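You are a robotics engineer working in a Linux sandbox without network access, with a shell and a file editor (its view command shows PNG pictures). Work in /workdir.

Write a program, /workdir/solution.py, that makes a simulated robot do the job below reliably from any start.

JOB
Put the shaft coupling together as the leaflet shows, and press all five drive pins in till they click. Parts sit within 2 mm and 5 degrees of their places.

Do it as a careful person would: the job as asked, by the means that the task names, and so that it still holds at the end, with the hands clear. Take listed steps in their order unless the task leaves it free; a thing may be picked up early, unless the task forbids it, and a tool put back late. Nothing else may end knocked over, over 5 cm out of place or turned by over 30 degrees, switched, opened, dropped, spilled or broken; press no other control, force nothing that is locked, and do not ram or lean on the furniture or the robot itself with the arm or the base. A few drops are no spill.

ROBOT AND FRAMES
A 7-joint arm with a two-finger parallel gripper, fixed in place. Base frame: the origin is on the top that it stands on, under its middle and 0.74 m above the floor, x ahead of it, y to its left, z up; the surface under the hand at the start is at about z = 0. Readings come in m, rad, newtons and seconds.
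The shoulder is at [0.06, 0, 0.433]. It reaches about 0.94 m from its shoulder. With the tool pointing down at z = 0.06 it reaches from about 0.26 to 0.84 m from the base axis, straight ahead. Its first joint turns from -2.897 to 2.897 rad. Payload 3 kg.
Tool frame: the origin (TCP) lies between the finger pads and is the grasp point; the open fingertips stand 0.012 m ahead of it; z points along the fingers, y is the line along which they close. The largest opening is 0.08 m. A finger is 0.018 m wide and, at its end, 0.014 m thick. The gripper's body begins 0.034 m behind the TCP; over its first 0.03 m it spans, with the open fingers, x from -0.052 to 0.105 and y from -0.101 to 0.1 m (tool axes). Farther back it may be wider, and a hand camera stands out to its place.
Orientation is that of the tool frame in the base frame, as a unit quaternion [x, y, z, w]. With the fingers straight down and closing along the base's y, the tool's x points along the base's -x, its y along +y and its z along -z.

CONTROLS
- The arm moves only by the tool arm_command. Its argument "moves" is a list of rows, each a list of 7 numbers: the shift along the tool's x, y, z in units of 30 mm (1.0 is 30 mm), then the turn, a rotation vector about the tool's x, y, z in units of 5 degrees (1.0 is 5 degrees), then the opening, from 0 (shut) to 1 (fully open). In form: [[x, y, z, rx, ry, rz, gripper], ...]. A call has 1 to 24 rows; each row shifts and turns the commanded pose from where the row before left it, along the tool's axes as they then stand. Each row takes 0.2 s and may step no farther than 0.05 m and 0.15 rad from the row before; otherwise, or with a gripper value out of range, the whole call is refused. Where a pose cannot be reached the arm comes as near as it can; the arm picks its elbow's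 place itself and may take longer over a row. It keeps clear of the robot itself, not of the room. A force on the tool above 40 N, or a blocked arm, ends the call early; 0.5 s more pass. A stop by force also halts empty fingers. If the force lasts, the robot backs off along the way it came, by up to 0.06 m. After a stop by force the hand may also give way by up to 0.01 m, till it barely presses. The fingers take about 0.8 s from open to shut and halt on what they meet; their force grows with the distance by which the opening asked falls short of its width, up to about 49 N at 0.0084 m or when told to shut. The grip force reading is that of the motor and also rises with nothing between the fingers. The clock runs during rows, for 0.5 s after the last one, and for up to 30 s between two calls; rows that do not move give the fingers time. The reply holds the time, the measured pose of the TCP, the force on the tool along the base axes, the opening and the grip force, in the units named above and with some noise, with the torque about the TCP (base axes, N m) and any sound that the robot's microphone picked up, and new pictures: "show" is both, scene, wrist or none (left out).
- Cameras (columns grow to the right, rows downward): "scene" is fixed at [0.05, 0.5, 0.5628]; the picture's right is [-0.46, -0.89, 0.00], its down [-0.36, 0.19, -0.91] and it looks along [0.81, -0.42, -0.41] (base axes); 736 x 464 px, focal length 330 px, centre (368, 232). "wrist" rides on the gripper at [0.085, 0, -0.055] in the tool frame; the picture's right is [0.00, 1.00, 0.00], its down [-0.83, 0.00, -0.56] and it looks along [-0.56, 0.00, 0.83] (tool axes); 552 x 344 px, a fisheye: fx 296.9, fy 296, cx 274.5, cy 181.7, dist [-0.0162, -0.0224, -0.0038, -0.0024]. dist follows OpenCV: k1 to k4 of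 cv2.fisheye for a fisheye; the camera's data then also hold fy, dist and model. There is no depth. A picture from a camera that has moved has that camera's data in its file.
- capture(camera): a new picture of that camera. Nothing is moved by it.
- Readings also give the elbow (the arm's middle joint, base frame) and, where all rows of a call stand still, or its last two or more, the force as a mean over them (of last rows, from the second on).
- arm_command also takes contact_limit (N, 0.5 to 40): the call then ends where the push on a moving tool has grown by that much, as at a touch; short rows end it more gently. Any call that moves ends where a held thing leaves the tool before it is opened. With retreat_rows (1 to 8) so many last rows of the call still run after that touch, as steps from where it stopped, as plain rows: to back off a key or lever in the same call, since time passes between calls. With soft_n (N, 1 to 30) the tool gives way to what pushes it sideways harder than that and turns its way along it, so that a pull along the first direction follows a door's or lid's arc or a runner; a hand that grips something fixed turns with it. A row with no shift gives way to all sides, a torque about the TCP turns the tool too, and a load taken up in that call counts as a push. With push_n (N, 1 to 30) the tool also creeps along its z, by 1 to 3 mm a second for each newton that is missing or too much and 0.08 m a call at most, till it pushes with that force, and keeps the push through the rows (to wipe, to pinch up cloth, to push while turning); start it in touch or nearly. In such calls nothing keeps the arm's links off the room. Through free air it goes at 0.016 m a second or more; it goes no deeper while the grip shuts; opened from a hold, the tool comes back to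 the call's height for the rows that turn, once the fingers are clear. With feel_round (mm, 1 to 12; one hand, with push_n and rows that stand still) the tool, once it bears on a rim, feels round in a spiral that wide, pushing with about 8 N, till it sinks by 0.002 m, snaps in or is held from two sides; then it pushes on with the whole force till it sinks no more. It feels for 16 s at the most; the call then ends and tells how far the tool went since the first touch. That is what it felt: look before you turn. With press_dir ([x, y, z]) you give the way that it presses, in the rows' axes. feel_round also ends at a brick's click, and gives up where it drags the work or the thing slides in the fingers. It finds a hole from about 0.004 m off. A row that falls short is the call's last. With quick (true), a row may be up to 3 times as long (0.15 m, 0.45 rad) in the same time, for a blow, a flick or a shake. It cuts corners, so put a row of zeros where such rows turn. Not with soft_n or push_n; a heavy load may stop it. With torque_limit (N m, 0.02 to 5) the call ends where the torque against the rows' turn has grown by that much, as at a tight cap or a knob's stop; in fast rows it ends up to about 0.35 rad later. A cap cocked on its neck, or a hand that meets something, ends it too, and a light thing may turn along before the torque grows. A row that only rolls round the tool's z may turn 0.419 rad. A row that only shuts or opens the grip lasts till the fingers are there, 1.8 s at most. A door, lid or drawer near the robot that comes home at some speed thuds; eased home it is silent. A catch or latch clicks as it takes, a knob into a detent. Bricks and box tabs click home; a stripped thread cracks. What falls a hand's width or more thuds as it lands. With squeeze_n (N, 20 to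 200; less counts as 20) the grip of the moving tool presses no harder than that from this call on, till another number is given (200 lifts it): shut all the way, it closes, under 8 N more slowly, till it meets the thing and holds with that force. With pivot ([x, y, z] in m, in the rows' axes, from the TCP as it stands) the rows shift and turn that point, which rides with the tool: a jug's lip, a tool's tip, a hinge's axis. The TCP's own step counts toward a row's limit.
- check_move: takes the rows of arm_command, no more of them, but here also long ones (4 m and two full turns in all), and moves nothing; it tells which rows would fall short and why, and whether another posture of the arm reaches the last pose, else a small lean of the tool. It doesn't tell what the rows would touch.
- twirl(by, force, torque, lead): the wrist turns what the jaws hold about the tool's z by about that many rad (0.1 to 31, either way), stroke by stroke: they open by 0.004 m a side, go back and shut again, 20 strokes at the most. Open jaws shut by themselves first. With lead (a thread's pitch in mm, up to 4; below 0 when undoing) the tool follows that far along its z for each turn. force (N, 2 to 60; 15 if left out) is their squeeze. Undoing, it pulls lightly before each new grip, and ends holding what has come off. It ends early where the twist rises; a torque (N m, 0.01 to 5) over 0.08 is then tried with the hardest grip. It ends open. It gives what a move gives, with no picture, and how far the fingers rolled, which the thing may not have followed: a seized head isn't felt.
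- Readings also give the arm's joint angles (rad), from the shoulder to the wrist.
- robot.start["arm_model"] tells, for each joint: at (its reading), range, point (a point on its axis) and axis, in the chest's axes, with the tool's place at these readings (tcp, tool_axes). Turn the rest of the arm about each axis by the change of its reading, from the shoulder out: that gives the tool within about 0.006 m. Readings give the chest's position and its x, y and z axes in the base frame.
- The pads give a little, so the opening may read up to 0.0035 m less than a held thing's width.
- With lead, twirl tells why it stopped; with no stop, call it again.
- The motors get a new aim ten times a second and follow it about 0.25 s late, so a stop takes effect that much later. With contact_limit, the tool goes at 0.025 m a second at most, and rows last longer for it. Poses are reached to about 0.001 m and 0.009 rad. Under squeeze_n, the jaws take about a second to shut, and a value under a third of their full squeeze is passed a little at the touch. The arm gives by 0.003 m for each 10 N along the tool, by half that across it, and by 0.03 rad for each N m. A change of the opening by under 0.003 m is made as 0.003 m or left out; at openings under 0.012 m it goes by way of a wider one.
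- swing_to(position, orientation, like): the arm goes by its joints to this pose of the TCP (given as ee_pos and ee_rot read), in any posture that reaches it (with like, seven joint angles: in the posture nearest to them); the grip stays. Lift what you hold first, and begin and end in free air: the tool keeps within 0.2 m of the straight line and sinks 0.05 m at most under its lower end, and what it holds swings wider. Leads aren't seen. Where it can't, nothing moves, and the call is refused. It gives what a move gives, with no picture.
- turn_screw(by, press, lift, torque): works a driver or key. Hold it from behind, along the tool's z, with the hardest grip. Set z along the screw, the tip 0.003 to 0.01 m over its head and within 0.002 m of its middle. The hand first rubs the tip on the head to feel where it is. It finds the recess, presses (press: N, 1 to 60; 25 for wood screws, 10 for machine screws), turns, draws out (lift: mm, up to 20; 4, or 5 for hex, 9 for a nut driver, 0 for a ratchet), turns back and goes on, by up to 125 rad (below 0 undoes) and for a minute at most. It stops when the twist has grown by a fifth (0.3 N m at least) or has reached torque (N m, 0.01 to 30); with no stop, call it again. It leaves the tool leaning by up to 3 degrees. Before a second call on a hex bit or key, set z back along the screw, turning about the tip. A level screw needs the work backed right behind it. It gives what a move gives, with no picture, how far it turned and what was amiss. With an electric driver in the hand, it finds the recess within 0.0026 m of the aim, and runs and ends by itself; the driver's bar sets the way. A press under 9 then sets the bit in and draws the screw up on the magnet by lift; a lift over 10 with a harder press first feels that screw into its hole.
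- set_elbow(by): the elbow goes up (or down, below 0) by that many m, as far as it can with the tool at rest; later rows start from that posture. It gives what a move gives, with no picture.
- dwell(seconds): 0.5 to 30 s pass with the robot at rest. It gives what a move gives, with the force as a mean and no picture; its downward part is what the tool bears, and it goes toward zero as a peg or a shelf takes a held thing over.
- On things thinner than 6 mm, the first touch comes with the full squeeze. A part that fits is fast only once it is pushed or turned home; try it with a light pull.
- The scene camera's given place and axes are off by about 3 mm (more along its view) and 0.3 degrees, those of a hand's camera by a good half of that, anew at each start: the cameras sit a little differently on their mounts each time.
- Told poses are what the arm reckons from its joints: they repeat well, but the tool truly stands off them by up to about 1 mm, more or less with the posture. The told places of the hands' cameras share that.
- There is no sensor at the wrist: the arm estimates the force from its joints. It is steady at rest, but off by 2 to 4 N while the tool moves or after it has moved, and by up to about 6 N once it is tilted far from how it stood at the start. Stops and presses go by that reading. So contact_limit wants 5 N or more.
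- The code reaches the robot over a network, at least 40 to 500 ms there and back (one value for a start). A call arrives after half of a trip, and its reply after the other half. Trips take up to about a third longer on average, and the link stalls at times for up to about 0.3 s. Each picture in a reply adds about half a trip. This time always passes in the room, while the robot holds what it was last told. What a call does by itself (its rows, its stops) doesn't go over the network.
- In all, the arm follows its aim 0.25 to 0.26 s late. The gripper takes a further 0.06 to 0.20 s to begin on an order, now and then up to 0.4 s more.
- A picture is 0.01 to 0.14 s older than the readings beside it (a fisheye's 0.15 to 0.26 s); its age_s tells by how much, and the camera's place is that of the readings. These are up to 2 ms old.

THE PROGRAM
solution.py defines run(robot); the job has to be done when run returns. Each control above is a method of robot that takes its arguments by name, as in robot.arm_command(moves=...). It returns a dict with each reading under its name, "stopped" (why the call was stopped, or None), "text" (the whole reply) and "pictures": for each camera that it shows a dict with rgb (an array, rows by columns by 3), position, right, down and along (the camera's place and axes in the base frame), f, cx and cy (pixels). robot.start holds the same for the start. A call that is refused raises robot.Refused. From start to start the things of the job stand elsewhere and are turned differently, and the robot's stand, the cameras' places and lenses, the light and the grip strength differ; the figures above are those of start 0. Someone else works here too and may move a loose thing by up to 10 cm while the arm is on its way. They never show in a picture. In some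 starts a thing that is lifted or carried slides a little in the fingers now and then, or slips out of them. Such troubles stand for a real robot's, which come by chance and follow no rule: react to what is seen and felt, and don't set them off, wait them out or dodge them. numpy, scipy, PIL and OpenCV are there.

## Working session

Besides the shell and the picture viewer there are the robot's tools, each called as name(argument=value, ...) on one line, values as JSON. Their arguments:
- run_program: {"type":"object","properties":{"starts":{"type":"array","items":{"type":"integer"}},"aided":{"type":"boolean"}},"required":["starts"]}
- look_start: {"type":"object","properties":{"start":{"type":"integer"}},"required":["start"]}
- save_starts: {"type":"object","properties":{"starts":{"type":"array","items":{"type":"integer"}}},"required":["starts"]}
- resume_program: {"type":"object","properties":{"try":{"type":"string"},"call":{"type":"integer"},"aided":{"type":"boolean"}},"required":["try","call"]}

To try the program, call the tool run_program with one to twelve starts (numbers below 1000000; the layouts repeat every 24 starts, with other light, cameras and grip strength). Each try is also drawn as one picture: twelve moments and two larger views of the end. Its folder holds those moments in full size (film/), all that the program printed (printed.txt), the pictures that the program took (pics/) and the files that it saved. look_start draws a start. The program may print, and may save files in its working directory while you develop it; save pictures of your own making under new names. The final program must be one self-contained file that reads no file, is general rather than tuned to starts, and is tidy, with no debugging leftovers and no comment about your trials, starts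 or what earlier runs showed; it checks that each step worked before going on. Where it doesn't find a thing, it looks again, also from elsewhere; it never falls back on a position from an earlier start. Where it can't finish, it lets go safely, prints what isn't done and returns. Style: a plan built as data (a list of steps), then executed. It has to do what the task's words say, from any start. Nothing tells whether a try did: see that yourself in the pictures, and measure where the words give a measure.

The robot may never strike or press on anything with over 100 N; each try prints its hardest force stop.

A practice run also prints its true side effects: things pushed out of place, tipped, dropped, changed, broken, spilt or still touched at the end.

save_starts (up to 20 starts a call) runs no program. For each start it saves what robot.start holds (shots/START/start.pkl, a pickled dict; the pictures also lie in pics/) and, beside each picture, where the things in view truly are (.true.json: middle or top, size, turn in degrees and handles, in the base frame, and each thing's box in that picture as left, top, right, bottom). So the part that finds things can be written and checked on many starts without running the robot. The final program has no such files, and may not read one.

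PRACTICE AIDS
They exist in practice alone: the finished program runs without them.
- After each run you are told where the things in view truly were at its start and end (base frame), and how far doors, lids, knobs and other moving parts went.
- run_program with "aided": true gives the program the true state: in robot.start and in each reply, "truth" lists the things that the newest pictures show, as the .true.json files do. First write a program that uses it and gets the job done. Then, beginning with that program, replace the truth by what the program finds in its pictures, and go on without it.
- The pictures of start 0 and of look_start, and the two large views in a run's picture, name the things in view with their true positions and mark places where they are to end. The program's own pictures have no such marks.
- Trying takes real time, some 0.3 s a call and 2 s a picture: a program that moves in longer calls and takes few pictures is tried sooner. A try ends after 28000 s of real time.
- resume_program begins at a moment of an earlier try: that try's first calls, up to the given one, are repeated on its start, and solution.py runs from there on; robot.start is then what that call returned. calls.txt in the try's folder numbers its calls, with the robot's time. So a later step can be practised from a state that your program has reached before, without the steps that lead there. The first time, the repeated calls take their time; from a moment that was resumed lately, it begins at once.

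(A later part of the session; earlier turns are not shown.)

```bash
cd /workdir; cat src/60_plan.py
```

```text
# ---------------------------------------------------------------------------------------------
# The map of the bench, and the room that the arm has on it
# ---------------------------------------------------------------------------------------------

def spheres(centres, radius):
    centres = np.reshape(centres, (-1, 3))
    return np.column_stack([centres, np.full(len(centres), radius)])


def finger_spheres(opening):
    finger = np.vstack([lattice([-0.009, 0, 0.009], [0.0, 0.007, 0.014], [0.012, 0.001]),
                        lattice([-0.011, 0.011], [0.002, 0.014, 0.026], [-0.011, -0.024])]) + [0, opening / 2, 0]
    return spheres(np.vstack([finger, finger * [1, -1, 1]]), 0.0015)


HAND_SPHERES = np.vstack([
    spheres(lattice([-0.009, 0.009], np.linspace(-0.091, 0.091, 13), [-0.043]), 0.012),     # the gripper's body
    spheres(lattice([0], np.linspace(-0.080, 0.080, 9), [-0.064]), 0.027),
    spheres(lattice([0], np.linspace(-0.076, 0.076, 7), [-0.088]), 0.032),
    spheres(lattice([-0.043], [-0.008, 0.008], [-0.049, -0.067]), 0.0145),                  # the box on its back
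    spheres([[0.040, 0, -0.084], [0.060, 0, -0.074]], 0.014), spheres([0.090, 0, -0.060], 0.023),   # the camera
    spheres(lattice([0], [-0.058, 0.058], [-0.128]), 0.045), spheres([0, 0, -0.125], 0.052),        # the wrist
    spheres(lattice([0], [0], [-0.17, -0.22]), 0.06)])
ROBOT_BODY = [(shift(), STAND),
              (shift(0.06), Shape(drums=[(0.085, 0.1, 0.3, None), (0.13, 0.3, 0.5, None)])),
              (shift(-0.16, 0.19), Shape(drums=[(0.03, 0.0, 0.7, None)]))]


def overhang(*excesses):
    """Signed distance to a block, from the amounts by which points exceed it in perpendicular directions."""
    return np.sqrt(sum(np.maximum(e, 0) ** 2 for e in excesses)) + np.minimum(np.maximum.reduce(excesses), 0)


def distance_to(shape, points):
    x, y, z = np.moveaxis(points, -1, 0)
    aside = np.hypot(x, y)
    parts = [overhang(aside - radius, np.maximum(z0 - z, z - z1)) for radius, z0, z1, _ in shape.drums]
    parts += [overhang(*np.moveaxis(np.maximum(low - points, points - high), -1, 0)) for low, high in shape.boxes]
    return np.minimum.reduce(parts)


def distance_to_leaflet(points):
    x, y, z = np.moveaxis(points, -1, 0)
    front, back = np.arctan2(LEAFLET_RUN, LEAFLET_HEIGHT), np.arctan2(LEAFLET_DEPTH - LEAFLET_RUN, LEAFLET_HEIGHT)
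    section = np.maximum.reduce([z * np.sin(front) - x * np.cos(front), z - LEAFLET_HEIGHT,
                                 z * np.sin(back) + (x - LEAFLET_DEPTH) * np.cos(back)])
    return overhang(section, np.abs(y) - LEAFLET_HALF_WIDTH) - 0.003


@dataclass
class Bench:
    """What is known to be on the bench."""
    things: list = field(default_factory=list)
    leaflet: np.ndarray = None      # its pose
    posts: np.ndarray = field(default_factory=lambda: np.zeros((0, 3)))     # stand-ins for anything else
    inland: np.ndarray = None       # map of the distance from the bench's edge

    def all(self, kind):
        return [thing for thing in self.things if thing.kind == kind]

    def but(self, thing):
        return [other for other in self.things if other is not thing]

    def plus(self, thing):
        """The bench as it would be with one more thing."""
        return replace(self, things=self.things + [thing])

    def riders(self, thing):
        """The thing and all that it carries."""
        return [thing] + [rider for other in self.things if other.host is thing for rider in self.riders(other)]

    def relocate(self, thing, pose):
        """Note a thing's new pose; what it rests on and what it carries have moved with it."""
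        motion = pose @ inverse(thing.pose)
        while thing.host is not None:
            thing = thing.host
        for rider in self.riders(thing):
            rider.pose = motion @ rider.pose

    def distance(self, points, skip=None):
        """From each point to the nearest thing other than the bench top; exact up to 0.15."""
        flat = points.reshape(-1, 3)
        nearest = np.full(len(flat), 0.15)
        for pose, shape in ROBOT_BODY:
            nearest = np.minimum(nearest, distance_to(shape, flat - pose[:3, 3]))
        if self.leaflet is not None:
            nearest = np.minimum(nearest, distance_to_leaflet(apply(inverse(self.leaflet), flat)))
        for thing in self.but(skip):
            near = np.abs(flat - thing.middle).max(1) < (0.29 if thing.kind == "block" else 0.21)
            local = apply(inverse(thing.pose), flat[near])
            nearest[near] = np.minimum(nearest[near], distance_to(thing.shape, local))
        for x, y, height in self.posts:
            near = (np.abs(flat[:, 0] - x) < 0.16) & (np.abs(flat[:, 1] - y) < 0.16)
            aside = np.hypot(flat[near, 0] - x, flat[near, 1] - y)
            nearest[near] = np.minimum(nearest[near], overhang(aside - 0.015, flat[near, 2] - height))
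        return nearest.reshape(points.shape[:-1])

    def room(self, tools, body, skip=None):
        """For each tool pose, how far a body of spheres that rides on it stays off things and off the bench top."""
        centres = apply(tools, body[..., :3])
        return (self.distance(centres, skip) - body[..., 3]).min(-1), (centres[..., 2] - body[..., 3]).min(-1)

    def free_spots(self, near, count):
        """Roomy places (x, y) in easy reach, those near the given point first."""
        places = np.vstack([ring(radius, 0.01, 72, centre=(0.06, 0)) for radius in np.arange(0.40, 0.67, 0.04)])
        places = places[(map_lookup(self.inland, places[:, :2]) > 0.10) & (np.abs(heading(places) - 0.4) < 1.4)]
        room = self.distance(places)
        merit = np.where(room > 0.05, np.minimum(room, 0.13) - 0.08 * np.linalg.norm(places - near, axis=1), -np.inf)
        chosen = []
        while len(chosen) < count and merit.max(initial=-np.inf) > -np.inf:
            chosen.append(places[merit.argmax()])
            merit[np.linalg.norm(places - chosen[-1], axis=1) < 0.09] = -np.inf
        return [place[:2] for place in chosen]


# ---------------------------------------------------------------------------------------------
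# Planning grips, postures and ways
# ---------------------------------------------------------------------------------------------

@dataclass
class Handling:
    count: int
    width: float            # between the pads
    finger_z: float         # lowest point of the fingers above a standing part's origin
    grip_z: float           # where along its axis a lying part is gripped
    short: float = 0.0025   # how far short of its way in it may be let go, if it binds
    aside: float = 0.0      # how far the held part is kept to the side so that the camera sees past it


HANDLING = {
    "bush": Handling(5, 0.022, 0.011, 0.022),
    "plug": Handling(1, 0.028, 0.025, 0.040, short=0.012),
    "alloy": Handling(1, 0.046, 0.021, 0.0, short=0.007, aside=0.05),
    "pin": Handling(5, 0.018, 0.030, 0.0375),
}
FREE_LIFT = 0.014   # straight up from the bench or the mouth of a hole
HUB_LIFT = 0.032    # the same beside the alloy half's hub
HOVER = 0.045       # and from there back along the tool
SKIM = 0.0018       # between the fingers and the bench, when they grip low
DRAG = 0.05         # how far a thing is dragged to get it into the open
SHOVE, SHOVE_OPENING = 0.04, 0.03   # how far the coupling is pushed to get it off a thing, and the jaws for that
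PIN_LOOSE, PIN_HOME = 0.0020, -0.0195    # height of a pin's tip in the alloy half's frame
TILTS = np.array([0, 15, -15, 30, -25, 45]) * DEG
RARE_TILTS = np.array([7, -7, 20, -20, 25, -30, 37]) * DEG
PLAYS = [(0.0, 0.010), (0.7, 0.005), (0.8, 0.020)]     # cost, and by how much the open jaws are wider than the thing
SPINS = turn(2, np.arange(0, 360, 10) * DEG)


@dataclass(eq=False)
class Slot:
    """A place for a part: a hole or spigot of a host, or a spot on the bench."""
    local: np.ndarray   # the part's pose there, in the host's frame
    host: Thing = None
    hole: int = None
    depth: float = 0.0  # the way from the mouth to the seat
    lift: float = FREE_LIFT     # and from the mouth straight up, till the part is clear of the host

    @property
    def pose(self):
        return self.local if self.host is None else self.host.pose @ self.local

    @property
    def lying(self):
        return self.local[2, 2] < 0.7


@dataclass
class Stance:
    """A tool pose to work at, reached by way of a hovering pose and one straight above it."""
    work: np.ndarray
    lift: float
    joints: np.ndarray  # when hovering
    cost: float
    index: int          # among the poses that were rated

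    @property
    def hover(self):
        return hovering(self.work, self.lift)


@dataclass
class Grip:
    pose: np.ndarray    # of the tool, in the thing's frame
    width: float        # of the thing between the pads
    play: float = 0.010  # by which the open jaws are wider than that

    @property
    def opening(self):
        return self.width + self.play


@dataclass
class Transfer:
    thing: Thing
    grip: Grip
    pick: Stance
    slot: Slot
    spin: np.ndarray    # of the thing about its axis, in the slot
    place: Stance
    cost: float


def hovering(work, lift, aside=0.0):
    return shift(z=lift) @ work @ shift(-aside, 0, -HOVER)


def entry(slot, grip):
    """How far the part can be led into the slot before the fingers come too near to the host."""
    return np.clip(apply(grip.pose, finger_spheres(0.02)[:, :3])[:, 2].min() - 0.0025, 0.0, slot.depth)


def release_pose(slot, spin, grip):
    return shift(z=slot.depth - entry(slot, grip)) @ slot.pose @ spin @ grip.pose


def load_spheres(thing, grip):
    return spheres(apply(inverse(grip.pose), thing.shape.skin()), 0.002)


def lying_grip(thing, station, yaw, tilt, aside=0.0, roll=0.0):
    """The tool's pose in a lying thing's frame, over a station on its axis, with the fingers just off the bench."""
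    x, y = (thing.pose[i, 3] + station * thing.pose[i, 2] for i in (0, 1))
    height = thing.floor + SKIM + finger_drop(tilt) + 0.024 * np.abs(roll)
    return inverse(thing.pose) @ spot(x, y, thing.yaw + yaw, height) @ shift(aside) @ turn(0, roll) @ pointing(tilt)


def standing_grips(thing):
    """Grips with which the thing can be stood up, as (cost, grip)."""
    handling = HANDLING[thing.kind]
    if thing.lying:
        return [(cost, Grip(lying_grip(thing, handling.grip_z, np.pi, tilt * DEG), handling.width))
                for cost, tilt in ((0.0, 45), (0.5, 35))]
    holds = [(0.0, 0.0, TILTS), (2.0, 0.0, RARE_TILTS), (2.8, 0.003, np.append(TILTS, RARE_TILTS))]
    return [(cost + lean_cost(tilt),
             Grip(shift(z=handling.finger_z + higher + finger_drop(tilt)) @ pointing(tilt), handling.width))
            for cost, higher, tilts in holds for tilt in tilts]


def shifting_holds(thing):
    """Families of grips that only take a lying thing out of a tight corner, as (width, costs, tool poses).

    They go across the thing or onto its ends; where they are askew, the closing jaws turn it straight.
    """
    def either_way(values):
        return np.union1d(values, np.negative(values))

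    shape, handling = thing.shape, HANDLING[thing.kind]
    across = [(0.0, handling.width, [min(handling.grip_z, shape.length - 0.005)], 0.0, [0.0], [0, 8])]
    if thing.kind == "pin":
        across.append((0.3, 2 * shape.drums[0][0], [0.019, 0.008], 0.0, [0.0], [0, 8]))
    ends = [(0.4, shape.length, [shape.length / 2], np.pi / 2, [0.0, 0.004, 0.0075], [0])] * (thing.kind != "plug")
    for holds, extra, skews, tilt_step in ((across + ends, 0.0, [0, 12], 7.5), (ends, 1.2, [0, 6, 12], 2.5),
                                           (across, 1.2, [6, 20, 30, 40], 7.5)):
        for cost, width, stations, yaw, asides, rolls in holds:
            station, aside, roll, skew, flip, tilt = np.array(list(product(
                stations, either_way(asides), either_way(rolls) * DEG, either_way(skews) * DEG, (0.0, np.pi),
                np.arange(-22.5, 46, tilt_step) * DEG))).T
            yield (width, cost + extra + lean_cost(tilt) + 50 * np.abs(aside) + 5 * np.abs(roll) + 3 * np.abs(skew),
                   lying_grip(thing, station, yaw + flip + skew, tilt, aside, roll))


def lean_cost(tilt):
    return np.maximum(1.2 * tilt, -1.8 * tilt)


class Planner:
    def __init__(self, bench, arm):
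        self.bench, self.arm, self.kinematics = bench, arm, Kinematics(arm.robot.start)
        self.barred = []    # tool poses that the robot turned out not to reach
        self.refused = []   # swings that it wouldn't make, as pairs of postures

    def forearm_room(self, joints):
        _, points, axes = self.kinematics.forward(joints)
        wrist, elbow = points[:, 5], points[:, 3]
        along = [wrist + share * (elbow - wrist) for share in np.linspace(0, 1, 5)]
        centres = np.stack([centre + side * 0.045 * axes[:, 5] for centre in along for side in (-1, 1)], 1)
        return np.minimum(self.bench.distance(centres), centres[..., 2]).min(1) - 0.07

    def postures(self, works, hovers):
        """The best posture at each hovering pose from which the work pose is in reach, and its cost."""
        guesses, goals = self.kinematics.guesses(works)
        low, reached = self.kinematics.solve(goals, guesses, relax=24)
        high, cost = low.copy(), np.full(len(low), np.inf)
        if reached.any():
            high[reached], followed = self.kinematics.solve(np.repeat(hovers, 5, 0)[reached], low[reached])
            both = np.stack([low[reached], high[reached]])
            room = self.forearm_room(both.reshape(-1, 7)).reshape(2, -1).min(0)
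            strain = (3 * np.maximum(0.45 - self.kinematics.slack(both), 0).sum(-1) + 0.7 * np.abs(both[..., 2])
                      + 0.2 * np.abs(both[..., 4]) + 3 * np.maximum(1.0 - both[..., 3], 0)).max(0)
            smooth = followed & (np.abs(both[0] - both[1]).max(1) < 0.7) & (both[..., 3].min(0) > 0.45)
            cost[reached] = np.where(smooth & (room > 0), strain + ramp(room, 0.04, 0.0), np.inf)
        best = cost.reshape(-1, 5).argmin(1) + 5 * np.arange(len(works))
        return high[best], cost[best]

    def stances(self, works, lift, opening, skip=None, load=None, aside=0.0, extra=0.0):
        """Those of the work poses that can be reached without touching anything, the best first."""
        lifted = shift(z=lift) @ works
        fingers = self.bench.room(np.stack([works, lifted]), finger_spheres(opening), skip)[0].min(0)
        clear = fingers > -0.001
        for pose in self.barred:
            distance, angle = gap(works, pose)
            clear &= (distance > 0.01) | (angle > 12 * DEG)
        kept = np.flatnonzero(clear)
        cost = (extra + 1.5 * ramp(fingers, 0.007, -0.001) ** 2)[kept]
        path = np.stack([works, lifted, hovering(works, lift)] + [hovering(works, lift, aside)] * (aside > 0))[:, kept]
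        hand, height = (room.min(0) for room in self.bench.room(path, HAND_SPHERES, skip))
        cost += 1.5 * ramp(hand, 0.03, 0.0) + 4 * ramp(hand, 0.003, -0.003)
        cost[(hand < -0.003) | (height < 0.002)] = np.inf
        if load is not None:
            slant = np.concatenate([np.linspace(path[1], end, 8) for end in path[2:]])
            room = self.bench.room(slant, load, skip)[0]
            cost[room.min(0) < np.clip(room[0] - 0.001, -0.003, 0.002)] = np.inf
        ranked = np.argsort(cost)[:min((cost < np.inf).sum(), 720)]
        for first in range(0, len(ranked), 120):
            batch = ranked[first:first + 120]
            joints, strain = self.postures(path[0, batch], path[2, batch])
            stances = [Stance(works[index], lift, posture, total, index)
                       for index, posture, total in zip(kept[batch], joints, cost[batch] + strain) if total < np.inf]
            if stances:
                return sorted(stances, key=lambda stance: stance.cost)
        return []

    def shifting_grips(self, thing):
        """The few best grips for taking a lying thing to another spot, as (cost, grip)."""
        rated = []
        for (width, costs, poses), (extra, play) in product(shifting_holds(thing), PLAYS):
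            if not rated or min(option[0] for option in rated) > extra + costs.min() + 0.4:
                straddles = distance_to(thing.shape, apply(poses, finger_spheres(width + play)[:, :3])).min(1) > 0.0005
                costs, poses = costs[straddles] + extra, poses[straddles]
                stances = self.stances(thing.pose @ poses, FREE_LIFT, width + play, thing, extra=costs)
                rated += [(s.cost, costs[s.index], Grip(poses[s.index], width, play)) for s in stances[:3]]
        return [option[1:] for option in sorted(rated, key=lambda option: option[0])[:3]]

    def picks(self, thing, grip):
        """Stances for taking the thing with this grip, from any side if it stands."""
        works = thing.pose @ (SPINS[:1] if thing.lying else SPINS) @ grip.pose
        lift = thing.slot.depth + thing.slot.lift if thing.slot else FREE_LIFT
        return self.stances(works, lift, grip.opening, thing, load_spheres(thing, grip))

    def awkwardness(self, thing):
        """The least cost of lifting the thing from where it is."""
        def least(grips):
            return min((style + pick.cost for style, grip in grips for pick in self.picks(thing, grip)), default=np.inf)

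        plain = least(standing_grips(thing))
        return min(plain, least(self.shifting_grips(thing))) if thing.lying and plain > 3.0 else plain

    def drag(self, thing):
        """How to drag a thing out from under or beside another: (stance in the open, pose to grip at, opening)."""
        skin, rated = apply(thing.pose, thing.shape.skin()), []
        tilt, short = np.array(list(product(np.array([45, 30, 15]) * DEG, (0.0, 0.005, 0.010)))).T
        for frame in spot(*thing.middle[:2], np.arange(0, 360, 10) * DEG, thing.floor):
            opening = min(2 * np.abs(apply(inverse(frame), skin)[:, 1]).max() + 0.008, FULL_OPENING)
            back = short + np.linspace(0, DRAG, 5)[:, None]
            way = frame @ shift(-back, 0, SKIM + finger_drop(tilt)) @ pointing(tilt)
            room = self.bench.room(way, np.vstack([finger_spheres(opening), HAND_SPHERES]), thing)[0].min(0)
            freed = self.bench.distance(skin - DRAG * frame[:3, 0], thing).min()
            if freed > 0.005 and room.max() > 0:
                costs = 60 * short + 20 * opening + 2 * ramp(room, 0.005, 0.0) + 2 * ramp(freed, 0.04, 0.0)
                stances = self.stances(way[-1], FREE_LIFT, opening, thing, extra=np.where(room > 0, costs, np.inf))
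                rated += [(stance, way[0, stance.index], opening) for stance in stances[:1]]
        if not rated:
            raise Setback(f"no way to get hold of the {thing.kind}")
        return min(rated, key=lambda option: option[0].cost)

    def shove(self, steel, thing):
        """How to push the coupling by its rim off a thing under its flange: (stance, last pose, displacement)."""
        riders, rated = self.bench.riders(steel), []
        rest = replace(self.bench, things=[other for other in self.bench.things if other not in riders])
        tilt, body = np.array([10, 20, 30, 40]) * DEG, np.vstack([finger_spheres(SHOVE_OPENING), HAND_SPHERES])
        for swerve in np.array([0, 20, -20, 40, -40, 60, -60]) * DEG:
            frame = spot(*steel.pose[:2, 3], heading(steel.middle - thing.middle) + swerve)
            step = shift(*SHOVE * frame[:3, 0])
            touching = frame @ shift(-0.064 - 0.008 * np.sin(tilt), 0, 0.029 + finger_drop(tilt)) @ pointing(tilt)
            skin = apply(step @ steel.pose, steel.shape.skin())
            if rest.distance(skin, thing).min() < 0.005 or map_lookup(rest.inland, skin[:, :2]).min() < 0.02:
                continue
            ends = step @ touching
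            extra = np.where(rest.room(ends, body)[0] > 0.002, self.postures(ends, touching)[1], np.inf)
            stances = self.stances(shift(*-0.012 * frame[:3, 0]) @ touching, 0.04, SHOVE_OPENING, extra=extra)
            later = replace(rest, things=rest.things + [replace(rider, pose=step @ rider.pose) for rider in riders])
            rated += [(stance.cost + min(Planner(later, self.arm).awkwardness(thing), 20.0) + 2 * abs(swerve),
                       stance, ends[stance.index], step) for stance in stances[:1]]
            if rated and rated[-1][0] < 5.0:
                break
        if not rated:
            raise Setback(f"no way to push the coupling off the {thing.kind}")
        return min(rated, key=lambda option: option[0])[1:]

    def places(self, thing, grip, slots):
        """Stances for setting the thing, so gripped, into slots of one kind, as (stance, slot, spin)."""
        if not slots:
            return []
        options, way_in = list(product(slots, SPINS[:1] if slots[0].lying else SPINS)), entry(slots[0], grip)
        works = shift(z=slots[0].depth - way_in) @ np.array([slot.pose @ spin for slot, spin in options]) @ grip.pose
        stances = self.stances(works, way_in + slots[0].lift, grip.opening, thing, load_spheres(thing, grip),
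                               HANDLING[thing.kind].aside if slots[0].host else 0.0)
        return [(stance, *options[stance.index]) for stance in stances]

    def transfer(self, things, slots):
        """The best way to take one of the things straight to one of the slots, or None."""
        best, known = None, {}
        grips = [(style, thing, grip) for thing in things if slots
                 for style, grip in (self.shifting_grips(thing) if slots[0].lying else standing_grips(thing))]
        for style, thing, grip in sorted(grips, key=lambda option: option[0]):
            picks = self.picks(thing, grip) if best is None or style + 0.5 < best.cost else []
            key = np.round(grip.pose, 3).tobytes()
            if picks and key not in known:
                known[key] = self.places(thing, grip, slots)[:48]
            for pick, (place, slot, spin) in product(picks, known.get(key, [])):
                if thing.kind == "alloy" and slot.host and place.index != pick.index:
                    continue    # keyed: it has to arrive turned as the slot is
                cost = (style + pick.cost + place.cost + 0.03 * np.abs(pick.joints - self.arm.joints).sum()
                        + 0.08 * np.abs(place.joints - pick.joints).sum())
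                if best is None or cost < best.cost:
                    side = SPINS[pick.index]
                    best = Transfer(thing, replace(grip, pose=side @ grip.pose), pick, slot, spin @ inverse(side),
                                    place, cost)
        return best

    def bench_slots(self, thing, rest):
        """Free spots on the bench for the thing, in this pose of rest."""
        yaws = np.arange(12 if rest[2, 2] < 0.99 else 1) * 30 * DEG
        spots = [spot(x, y, yaw) for x, y in self.bench.free_spots(thing.middle, 5) for yaw in yaws]
        poses = np.reshape(spots, (-1, 4, 4)) @ rest
        roomy = self.bench.distance(apply(poses, thing.shape.skin()), thing).min(-1) > 0.025
        return [Slot(pose) for pose in poses[roomy]]

    def stopovers(self, thing, lying):
        """Spots on the bench from which the thing is easy to take on."""
        slots = self.bench_slots(thing, laid_down(thing.kind) if lying else np.eye(4))
        if lying and slots:
            grip = standing_grips(Thing(thing.kind, slots[0].pose))[0][1]
            picks = self.stances(np.array([slot.pose for slot in slots]) @ grip.pose, FREE_LIFT, grip.opening, thing)
            return [slots[pick.index] for pick in picks if pick.cost < picks[0].cost + 0.6]
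        return slots

    def next_transfer(self, things, goals, halfway=()):
        """Straight to a goal if that can be done with ease; else to a better place to go on from."""
        options = [(0.0, self.transfer(things, goals))]

        def best():
            rated = [(extra + option.cost, option) for extra, option in options if option is not None]
            return min(rated, key=lambda pair: pair[0], default=(np.inf, None))

        if best()[0] > 3.0:
            options.append((2.0, self.transfer([thing for thing in things if thing.lying], list(halfway))))
        for thing, lying in product(things, (False, True)):
            cost, option = best()
            wanted = thing.lying if lying else thing.kind != "pin"
            if wanted and cost > 3.5 and (option is None or option.pick.cost > 1.2):
                options.append((2.5, self.transfer([thing], self.stopovers(thing, lying))))
        return best()[1]

    def way_is_clear(self, start, end, load, skip, margin):
        """Whether a swing keeps the margin; near ends that have less room than that, it has to gain room."""
        if any(np.abs(swing - [start, end]).max() < 0.1 for swing in self.refused):
            return False
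        joints = np.linspace(start, end, int(np.abs(end - start).max() / 0.04) + 3)
        tools = self.kinematics.forward(joints)[0]
        body = np.vstack([finger_spheres(self.arm.opening), HAND_SPHERES] + ([] if load is None else [load]))
        room = np.minimum.reduce([*self.bench.room(tools, body, skip), self.forearm_room(joints)])
        gone = np.append(0, np.cumsum(gap(tools[1:], tools[:-1])[0]))
        near_ends = np.minimum(room[0] + 0.1 * gone, room[-1] + 0.1 * (gone[-1] - gone)) - 0.003
        return bool((room >= np.minimum(near_ends, margin)).all())

    def way(self, end, load=None, skip=None):
        """Postures that lead from the present one to the end, as low as the things on the bench allow."""
        def raised(joints, margin):
            tool = self.kinematics.forward(joints[None])[0][0]
            outward = np.append(tool[:2, 3] - self.kinematics.points[0, :2], 0)
            inward = outward * np.clip(0.52 / np.linalg.norm(outward) - 1, -0.2, 0.8)
            offsets = np.array([rise * UP + pull * inward for rise in (0.06, 0.13, 0.21, 0.30) for pull in (0, 1)])
            vias, reached = self.kinematics.solve(shift(*offsets.T) @ tool, np.tile(joints, (len(offsets), 1)), 6)
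            costs = np.linalg.norm(offsets, axis=1) + np.where(reached, 0.1, 0.5)
            return [(0.0, [])] + [(cost, [via]) for cost, via in zip(costs, vias)
                                  if self.way_is_clear(joints, via, load, skip, margin)]

        start = self.arm.joints
        for margin in (0.025, 0.012, 0.003):
            if self.way_is_clear(start, end, load, skip, margin):
                return [end]
            pairs = product(raised(start, margin), raised(end, margin))
            for (_, out), (_, back) in sorted(pairs, key=lambda pair: pair[0][0] + pair[1][0])[1:]:
                if self.way_is_clear((out or [start])[0], (back or [end])[0], load, skip, margin):
                    return out + back + [end]
        raise Impasse("no clear way there")
```

```bash
cd /workdir; cat src/30_fit.py src/50_arm.py
```

```text
# ---------------------------------------------------------------------------------------------
# Fine measurement: fitting a thing's outline to the edges in close pictures
# ---------------------------------------------------------------------------------------------

EDGE_STEP = 0.5     # pixels between samples across an edge
EDGE_FLOOR = 0.035  # contrast per pixel below which there is no edge
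MOUNT_DOUBT = np.array([0.003] * 3 + [0.2 * DEG] * 3)


class Edges:
    """A thing's visible outline in one view, with the picture's edge strength across it."""

    def __init__(self, view, thing, others, reach):
        local, tangents = outline(thing.shape, apply(inverse(thing.pose), [view.eye])[0])
        points, tangents = apply(thing.pose, local), tangents @ thing.pose[:3, :3].T
        seen = sample(view.clear, view.project(points)) > 0.99
        for other in others:
            back = inverse(other.pose)
            grow = -0.0005 if other is thing.host else 0.0007
            seen &= ~shadowed(other.shape, apply(back, [view.eye])[0], apply(back, points), grow)
        self.points, tangents = points[seen], tangents[seen]
        self.pixels = view.project(self.points)
        along = view.project(self.points + 1e-4 * tangents) - self.pixels
        along /= np.linalg.norm(along, axis=1, keepdims=True) + 1e-12
        across = along[:, ::-1] * [1, -1]
        # Pixels by which the outline moves across itself, per metre that a point moves.
        self.gain = np.stack([((view.project(self.points + 1e-5 * axis) - self.pixels) * across).sum(1) / 1e-5
                              for axis in np.eye(3)], -1)
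        self.offsets = np.arange(-reach, reach + 0.01, EDGE_STEP)
        steps = np.arange(-reach - 1, reach + 1.01, EDGE_STEP)
        line = self.pixels[:, None] + steps[:, None] * across[:, None]
        profile = sum(sample(view.contrast, line + side * along[:, None]) for side in (-1.5, -0.5, 0.5, 1.5)) / 4
        slope = (profile[:, 4:] - profile[:, :-4] + profile[:, 3:-1] - profile[:, 1:-3]) / 3
        self.strength = np.linalg.norm(slope, axis=-1)

    def jacobian(self, about, axes):
        """Pixels of motion across the outline per shift along, and turn about, the given axes."""
        return np.hstack([self.gain @ axes, np.cross(self.points - about, self.gain) @ axes])

    def nearest(self, spread):
        """Offset of the likeliest edge from each outline point, and how much to trust it."""
        power, rows = self.strength, np.arange(len(self.points))
        peak = (power[:, 1:-1] >= power[:, :-2]) & (power[:, 1:-1] > power[:, 2:])
        merit = peak * power[:, 1:-1] * np.exp(-0.5 * (self.offsets[1:-1] / spread) ** 2)
        best = merit.argmax(1) + 1
        before, top, after = power[rows, best - 1], power[rows, best], power[rows, best + 1]
        fraction = np.clip(0.5 * (after - before) / np.maximum(2 * top - before - after, 1e-9), -0.5, 0.5)
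        return self.offsets[best] + EDGE_STEP * fraction, peak.any(1) * ramp(top, EDGE_FLOOR, 3 * EDGE_FLOOR)


def vote(thing, view, others, axes, search):
    """The pose, within the search ranges, at which most of the outline lies on edges."""
    distance = np.linalg.norm(thing.middle - view.eye)
    reach = int(np.clip(1.5 * view.focal[0] * np.max(search[:3]) / distance, 6, 36))
    edges = Edges(view, thing, others, reach)
    if len(edges.points) < 12:
        return thing.pose
    jacobian = edges.jacobian(thing.middle, axes)
    counts = np.clip(search * np.sqrt((jacobian ** 2).mean(0)) / 1.2, 0, 9).round().astype(int)
    changes = np.array(list(product(*[np.linspace(-s, s, 2 * n + 1) if n else [0.0] for s, n in zip(search, counts)])))
    index = np.clip(np.round((changes @ jacobian.T + reach) / EDGE_STEP).astype(int), 0, len(edges.offsets) - 1)
    merit = np.sqrt(np.minimum(edges.strength, 0.3))[np.arange(len(edges.points)), index].mean(1)
    best = changes[np.argmax(merit * (1 - 0.03 * ((changes / np.maximum(search, 1e-9)) ** 2).sum(1)))]
    return nudge(thing.pose, np.append(axes @ best[:3], axes @ best[3:]), thing.middle)


def fit(thing, views, others, doubt, axes=np.eye(3), search=None, mount_error=None):
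    """Fit a copy of the thing to the views. Returns its pose and the share of its outline that was found.

    doubt is how far the pose may be off (standard deviations of shifts along and turns about the
    axes). With mount_error, that array is fitted too, in place.
    """
    trial = Thing(thing.kind, thing.pose, thing.slot)
    if search is not None:
        trial.pose = vote(trial, views[0], others, axes, np.array(search))
    doubt = np.maximum(np.append(doubt, np.zeros(6) if mount_error is None else MOUNT_DOUBT), 1e-7)
    support = 0.0
    for spread in (3.0, 2.5, 2.0, 1.5, 1.2, 1.2, 1.2) if mount_error is None else np.linspace(4, 1.2, 10):
        rows, offsets, trust = [], [], []
        for view in views:
            edges = Edges(view, trial, others, int(2 * spread + 1))
            offset, weight = edges.nearest(spread)
            rows.append(np.hstack([edges.jacobian(trial.middle, axes), -edges.jacobian(view.eye, view.tool[:3, :3])]))
            offsets.append(offset)
            trust.append(weight)
        rows, offsets, trust = np.vstack(rows) * doubt, np.concatenate(offsets), np.concatenate(trust)
        if len(offsets) < 12:
            return thing.pose, 0.0
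        support = float(np.mean((trust > 0) & (np.abs(offsets) < 1.3)))
        turned = Rotation.from_matrix(trial.pose[:3, :3] @ thing.pose[:3, :3].T).as_rotvec()
        drift = np.concatenate([(trial.middle - thing.middle) @ axes, turned @ axes,
                                np.zeros(6) if mount_error is None else mount_error]) / doubt
        drift[doubt <= 1e-7] = 0
        step = np.zeros(12)
        for _ in range(4):
            weight = trust / (1 + ((offsets - rows @ step) / (0.5 * spread)) ** 2) / 1.5 ** 2
            step = np.linalg.solve((rows.T * weight) @ rows + np.eye(12), (rows.T * weight) @ offsets - drift)
        step *= doubt
        trial.pose = nudge(trial.pose, np.append(axes @ step[:3], axes @ step[3:6]), trial.middle)
        if mount_error is not None:
            mount_error += step[6:]
            for view in views:
                view.remount(mount_error)
    return trial.pose, support


def bolt_circle_turn(thing, views):
    """By how much, within a tenth of a turn, a coupling half's holes are turned from where they are thought."""
    top, total = thing.shape.holes[-1][2], 0j
    for view in views:
        face, circle = (view.project(apply(thing.pose, ring(radius, top, 180))) for radius in (0.054, 0.040))
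        plain = np.median(sample(view.contrast, face), 0)
        unlike = np.linalg.norm(sample(view.contrast, circle) - plain, axis=1)
        seen = sample(view.clear, circle)
        unlike -= np.average(unlike, weights=seen + 1e-6)
        total += (seen * unlike * np.exp(5j * np.arange(180) * 2 * DEG)).sum()
    return np.angle(total) / 5


def keyway(thing, views):
    """The turn from a coupling half's x axis to its keyway, a dark notch in the bore; None if in doubt."""
    top, turns = thing.shape.holes[0][2], np.arange(5) * 72 * DEG
    notches = apply(thing.pose @ turn(2, turns), lattice([0.0156, 0.0162, 0.0168], [-0.002, 0, 0.002], [top]))
    shades = np.mean([sample(view.brightness, view.project(notches)).mean(1) for view in views], 0)
    darkest, next_darkest = np.sort(shades)[:2]
    return turns[shades.argmin()] if next_darkest - darkest > 0.2 else None


# ---------------------------------------------------------------------------------------------
# The arm
# ---------------------------------------------------------------------------------------------

FULL_OPENING = 0.08


def pointing(tilt):
    """The tool pointing down with its camera towards +x, then leaning so that the camera rises by tilt."""
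    return turn(0, np.pi) @ turn(1, tilt)


def finger_drop(tilt):
    """How far the lowest corner of a finger is below the TCP."""
    return 0.012 * np.cos(tilt) + 0.009 * np.abs(np.sin(tilt))


def gap(pose, other):
    """Distance and angle between poses."""
    cosine = ((pose[..., :3, :3] * other[..., :3, :3]).sum((-1, -2)) - 1) / 2
    return np.linalg.norm(pose[..., :3, 3] - other[..., :3, 3], axis=-1), np.arccos(np.clip(cosine, -1, 1))


class Kinematics:
    """Forward and inverse kinematics for stacks of postures."""

    def __init__(self, start):
        model, chest, origin = start["arm_model"], np.array(start["chest axes"]), np.array(start["chest position"])
        self.zero, self.limits = np.array(model["at"]), np.array(model["range"])
        self.points, axes = np.array(model["point"]) @ chest + origin, np.array(model["axis"]) @ chest
        self.axes = axes / np.linalg.norm(axes, axis=1, keepdims=True)
        self.tool = shift(*(np.array(model["tcp"]) @ chest + origin))
        self.tool[:3, :3] = Rotation.from_matrix((np.array(model["tool_axes"]) @ chest).T).as_matrix()

    def forward(self, joints):
        """Tool poses, and for each joint a point on its axis and the axis."""
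        turned, moved = np.tile(np.eye(3), (len(joints), 1, 1)), np.zeros((len(joints), 3))
        points, axes = [], []
        for point, axis, angle in zip(self.points, self.axes, (joints - self.zero).T):
            points.append(turned @ point + moved)
            axes.append(turned @ axis)
            cross, angle = np.cross(np.eye(3), axis), angle[:, None, None]
            turned = turned @ (np.eye(3) + np.sin(angle) * cross + (1 - np.cos(angle)) * (cross @ cross))
            moved = points[-1] - turned @ point
        motion = shift(*moved.T)
        motion[:, :3, :3] = turned
        return motion @ self.tool, np.stack(points, 1), np.stack(axes, 1)

    def slack(self, joints):
        return np.minimum(joints - self.limits[:, 0], self.limits[:, 1] - joints)

    def solve(self, goals, joints, relax=0):
        """Postures near the given ones that reach the goals, and whether they do.

        For the first relax rounds the elbow is drawn upright and the joints away from their limits.
        """
        for index in range(relax + 10):
            tools, points, axes = self.forward(joints)
            spin = Rotation.from_matrix(goals[:, :3, :3] @ np.swapaxes(tools[:, :3, :3], 1, 2)).as_rotvec()
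            error = np.hstack([goals[:, :3, 3] - tools[:, :3, 3], 0.3 * spin])
            columns = np.concatenate([np.cross(axes, tools[:, None, :3, 3] - points), 0.3 * axes], -1)
            jacobian, wish = np.swapaxes(columns, 1, 2), np.zeros_like(joints)
            if index < relax:
                wish = np.sign(self.limits.mean(1) - joints) * np.maximum(0.45 - self.slack(joints), 0)
                wish[:, 2] -= 0.4 * joints[:, 2]
            rest = error[..., None] - jacobian @ wish[..., None]
            step = wish + (columns @ np.linalg.solve(jacobian @ columns + 3e-4 * np.eye(6), rest))[..., 0]
            step *= 0.4 / np.maximum(np.abs(step).max(1, keepdims=True), 0.4)
            joints = np.clip(joints + step, self.limits[:, 0] + 0.12, self.limits[:, 1] - 0.12)
        return joints, np.linalg.norm(error, axis=1) < 5e-4

    def guesses(self, goals):
        """A few postures per goal to start solving from, which differ in the roll of the forearm."""
        joints = np.tile([0.0, 0.4, 0.0, 1.9, 0.0, 0.9, 0.0], (len(goals), 5, 1))
        joints[..., 0] = heading(goals[:, :3, 3] - 0.2 * goals[:, :3, 2] - self.points[0])[:, None]
        joints[..., 4] = [0.0, -1.1, 1.1, -2.2, 2.2]
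        joints, goals = joints.reshape(-1, 7), np.repeat(goals, 5, 0)
        left = inverse(self.forward(joints)[0]) @ goals
        roll, middle = np.arctan2(left[:, 1, 0] - left[:, 0, 1], left[:, 0, 0] + left[:, 1, 1]), self.limits[6].mean()
        joints[:, 6] = middle + wrap(roll * np.sign(self.axes[6] @ self.tool[:3, 2]) - middle)
        return joints, goals


class Arm:
    """The robot's controls, in terms of tool poses."""

    def __init__(self, robot):
        self.robot, self.reading = robot, robot.start
        self.jaws, self.clicks = min(self.opening / FULL_OPENING, 1.0), 0

    @property
    def tool(self):
        pose = shift(*self.reading["ee_pos"])
        pose[:3, :3] = Rotation.from_quat(self.reading["ee_rot"]).as_matrix()
        return pose

    @property
    def joints(self):
        return np.array(self.reading["joint angles"])

    @property
    def opening(self):
        return self.reading["opening"]

    def call(self, control, **arguments):
        """Use a control; returns why it stopped early, if it did."""
        try:
            self.reading = getattr(self.robot, control)(**arguments)
        except self.robot.Refused as refusal:
            raise Refusal(f"{control} was refused: {refusal}") from None
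        self.clicks += any("heard" in line and "snap" in line for line in self.reading["text"].splitlines())
        return self.reading["stopped"]

    def rows(self, goal, stride):
        """Rows along the straight line from the measured pose to the goal."""
        change = inverse(self.tool) @ goal
        spin = Rotation.from_matrix(change[:3, :3]).as_rotvec()
        count = int(max(np.linalg.norm(change[:3, 3]) / stride, np.linalg.norm(spin) / 0.1)) + 1
        steps = Rotation.from_rotvec(-np.outer(np.arange(count), spin) / count).apply(change[:3, 3] / count)
        return [[*(step / 0.03).tolist(), *(spin / count / (5 * DEG)).tolist(), self.jaws] for step in steps]

    def move(self, goal, stride=0.015, **options):
        """Go straight to the goal; returns why it stopped early, if it did."""
        rows = self.rows(goal, stride)
        for first in range(0, len(rows), 24):
            if self.call("arm_command", moves=rows[first:first + 24], **options):
                break
        return self.reading["stopped"]

    def glide(self, goal, **options):
        """Go straight to the goal through what should be free air."""
        if self.move(goal, **options):
            raise Setback(f"the arm was stopped: {self.reading['stopped']}")

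    def swing(self, goal, joints):
        position, orientation = goal[:3, 3].tolist(), Rotation.from_matrix(goal[:3, :3]).as_quat().tolist()
        if self.call("swing_to", position=position, orientation=orientation, like=joints.tolist()):
            raise Setback(f"the arm was stopped: {self.reading['stopped']}")

    def rest(self, rows=1, **options):
        self.call("arm_command", moves=[[0.0] * 6 + [self.jaws]] * rows, **options)

    def sink(self, depth):
        """Aim lower than before, which pushes harder on what is in the way; returns the push, None after a stop."""
        row = [*(-self.tool[2, :3] * depth / 2 / 0.03).tolist(), 0.0, 0.0, 0.0, self.jaws]
        stopped = self.call("arm_command", moves=[row] * 2 + [[0.0] * 6 + [self.jaws]] * 2)
        return None if stopped else self.reading["ft_force"][2]

    def set_jaws(self, opening):
        if abs(opening - self.jaws * FULL_OPENING) > 0.001:
            self.jaws = opening / FULL_OPENING
            self.rest(3)

    def picture(self):
        self.rest(show="wrist")
        return self.reading["pictures"]["wrist"]
```

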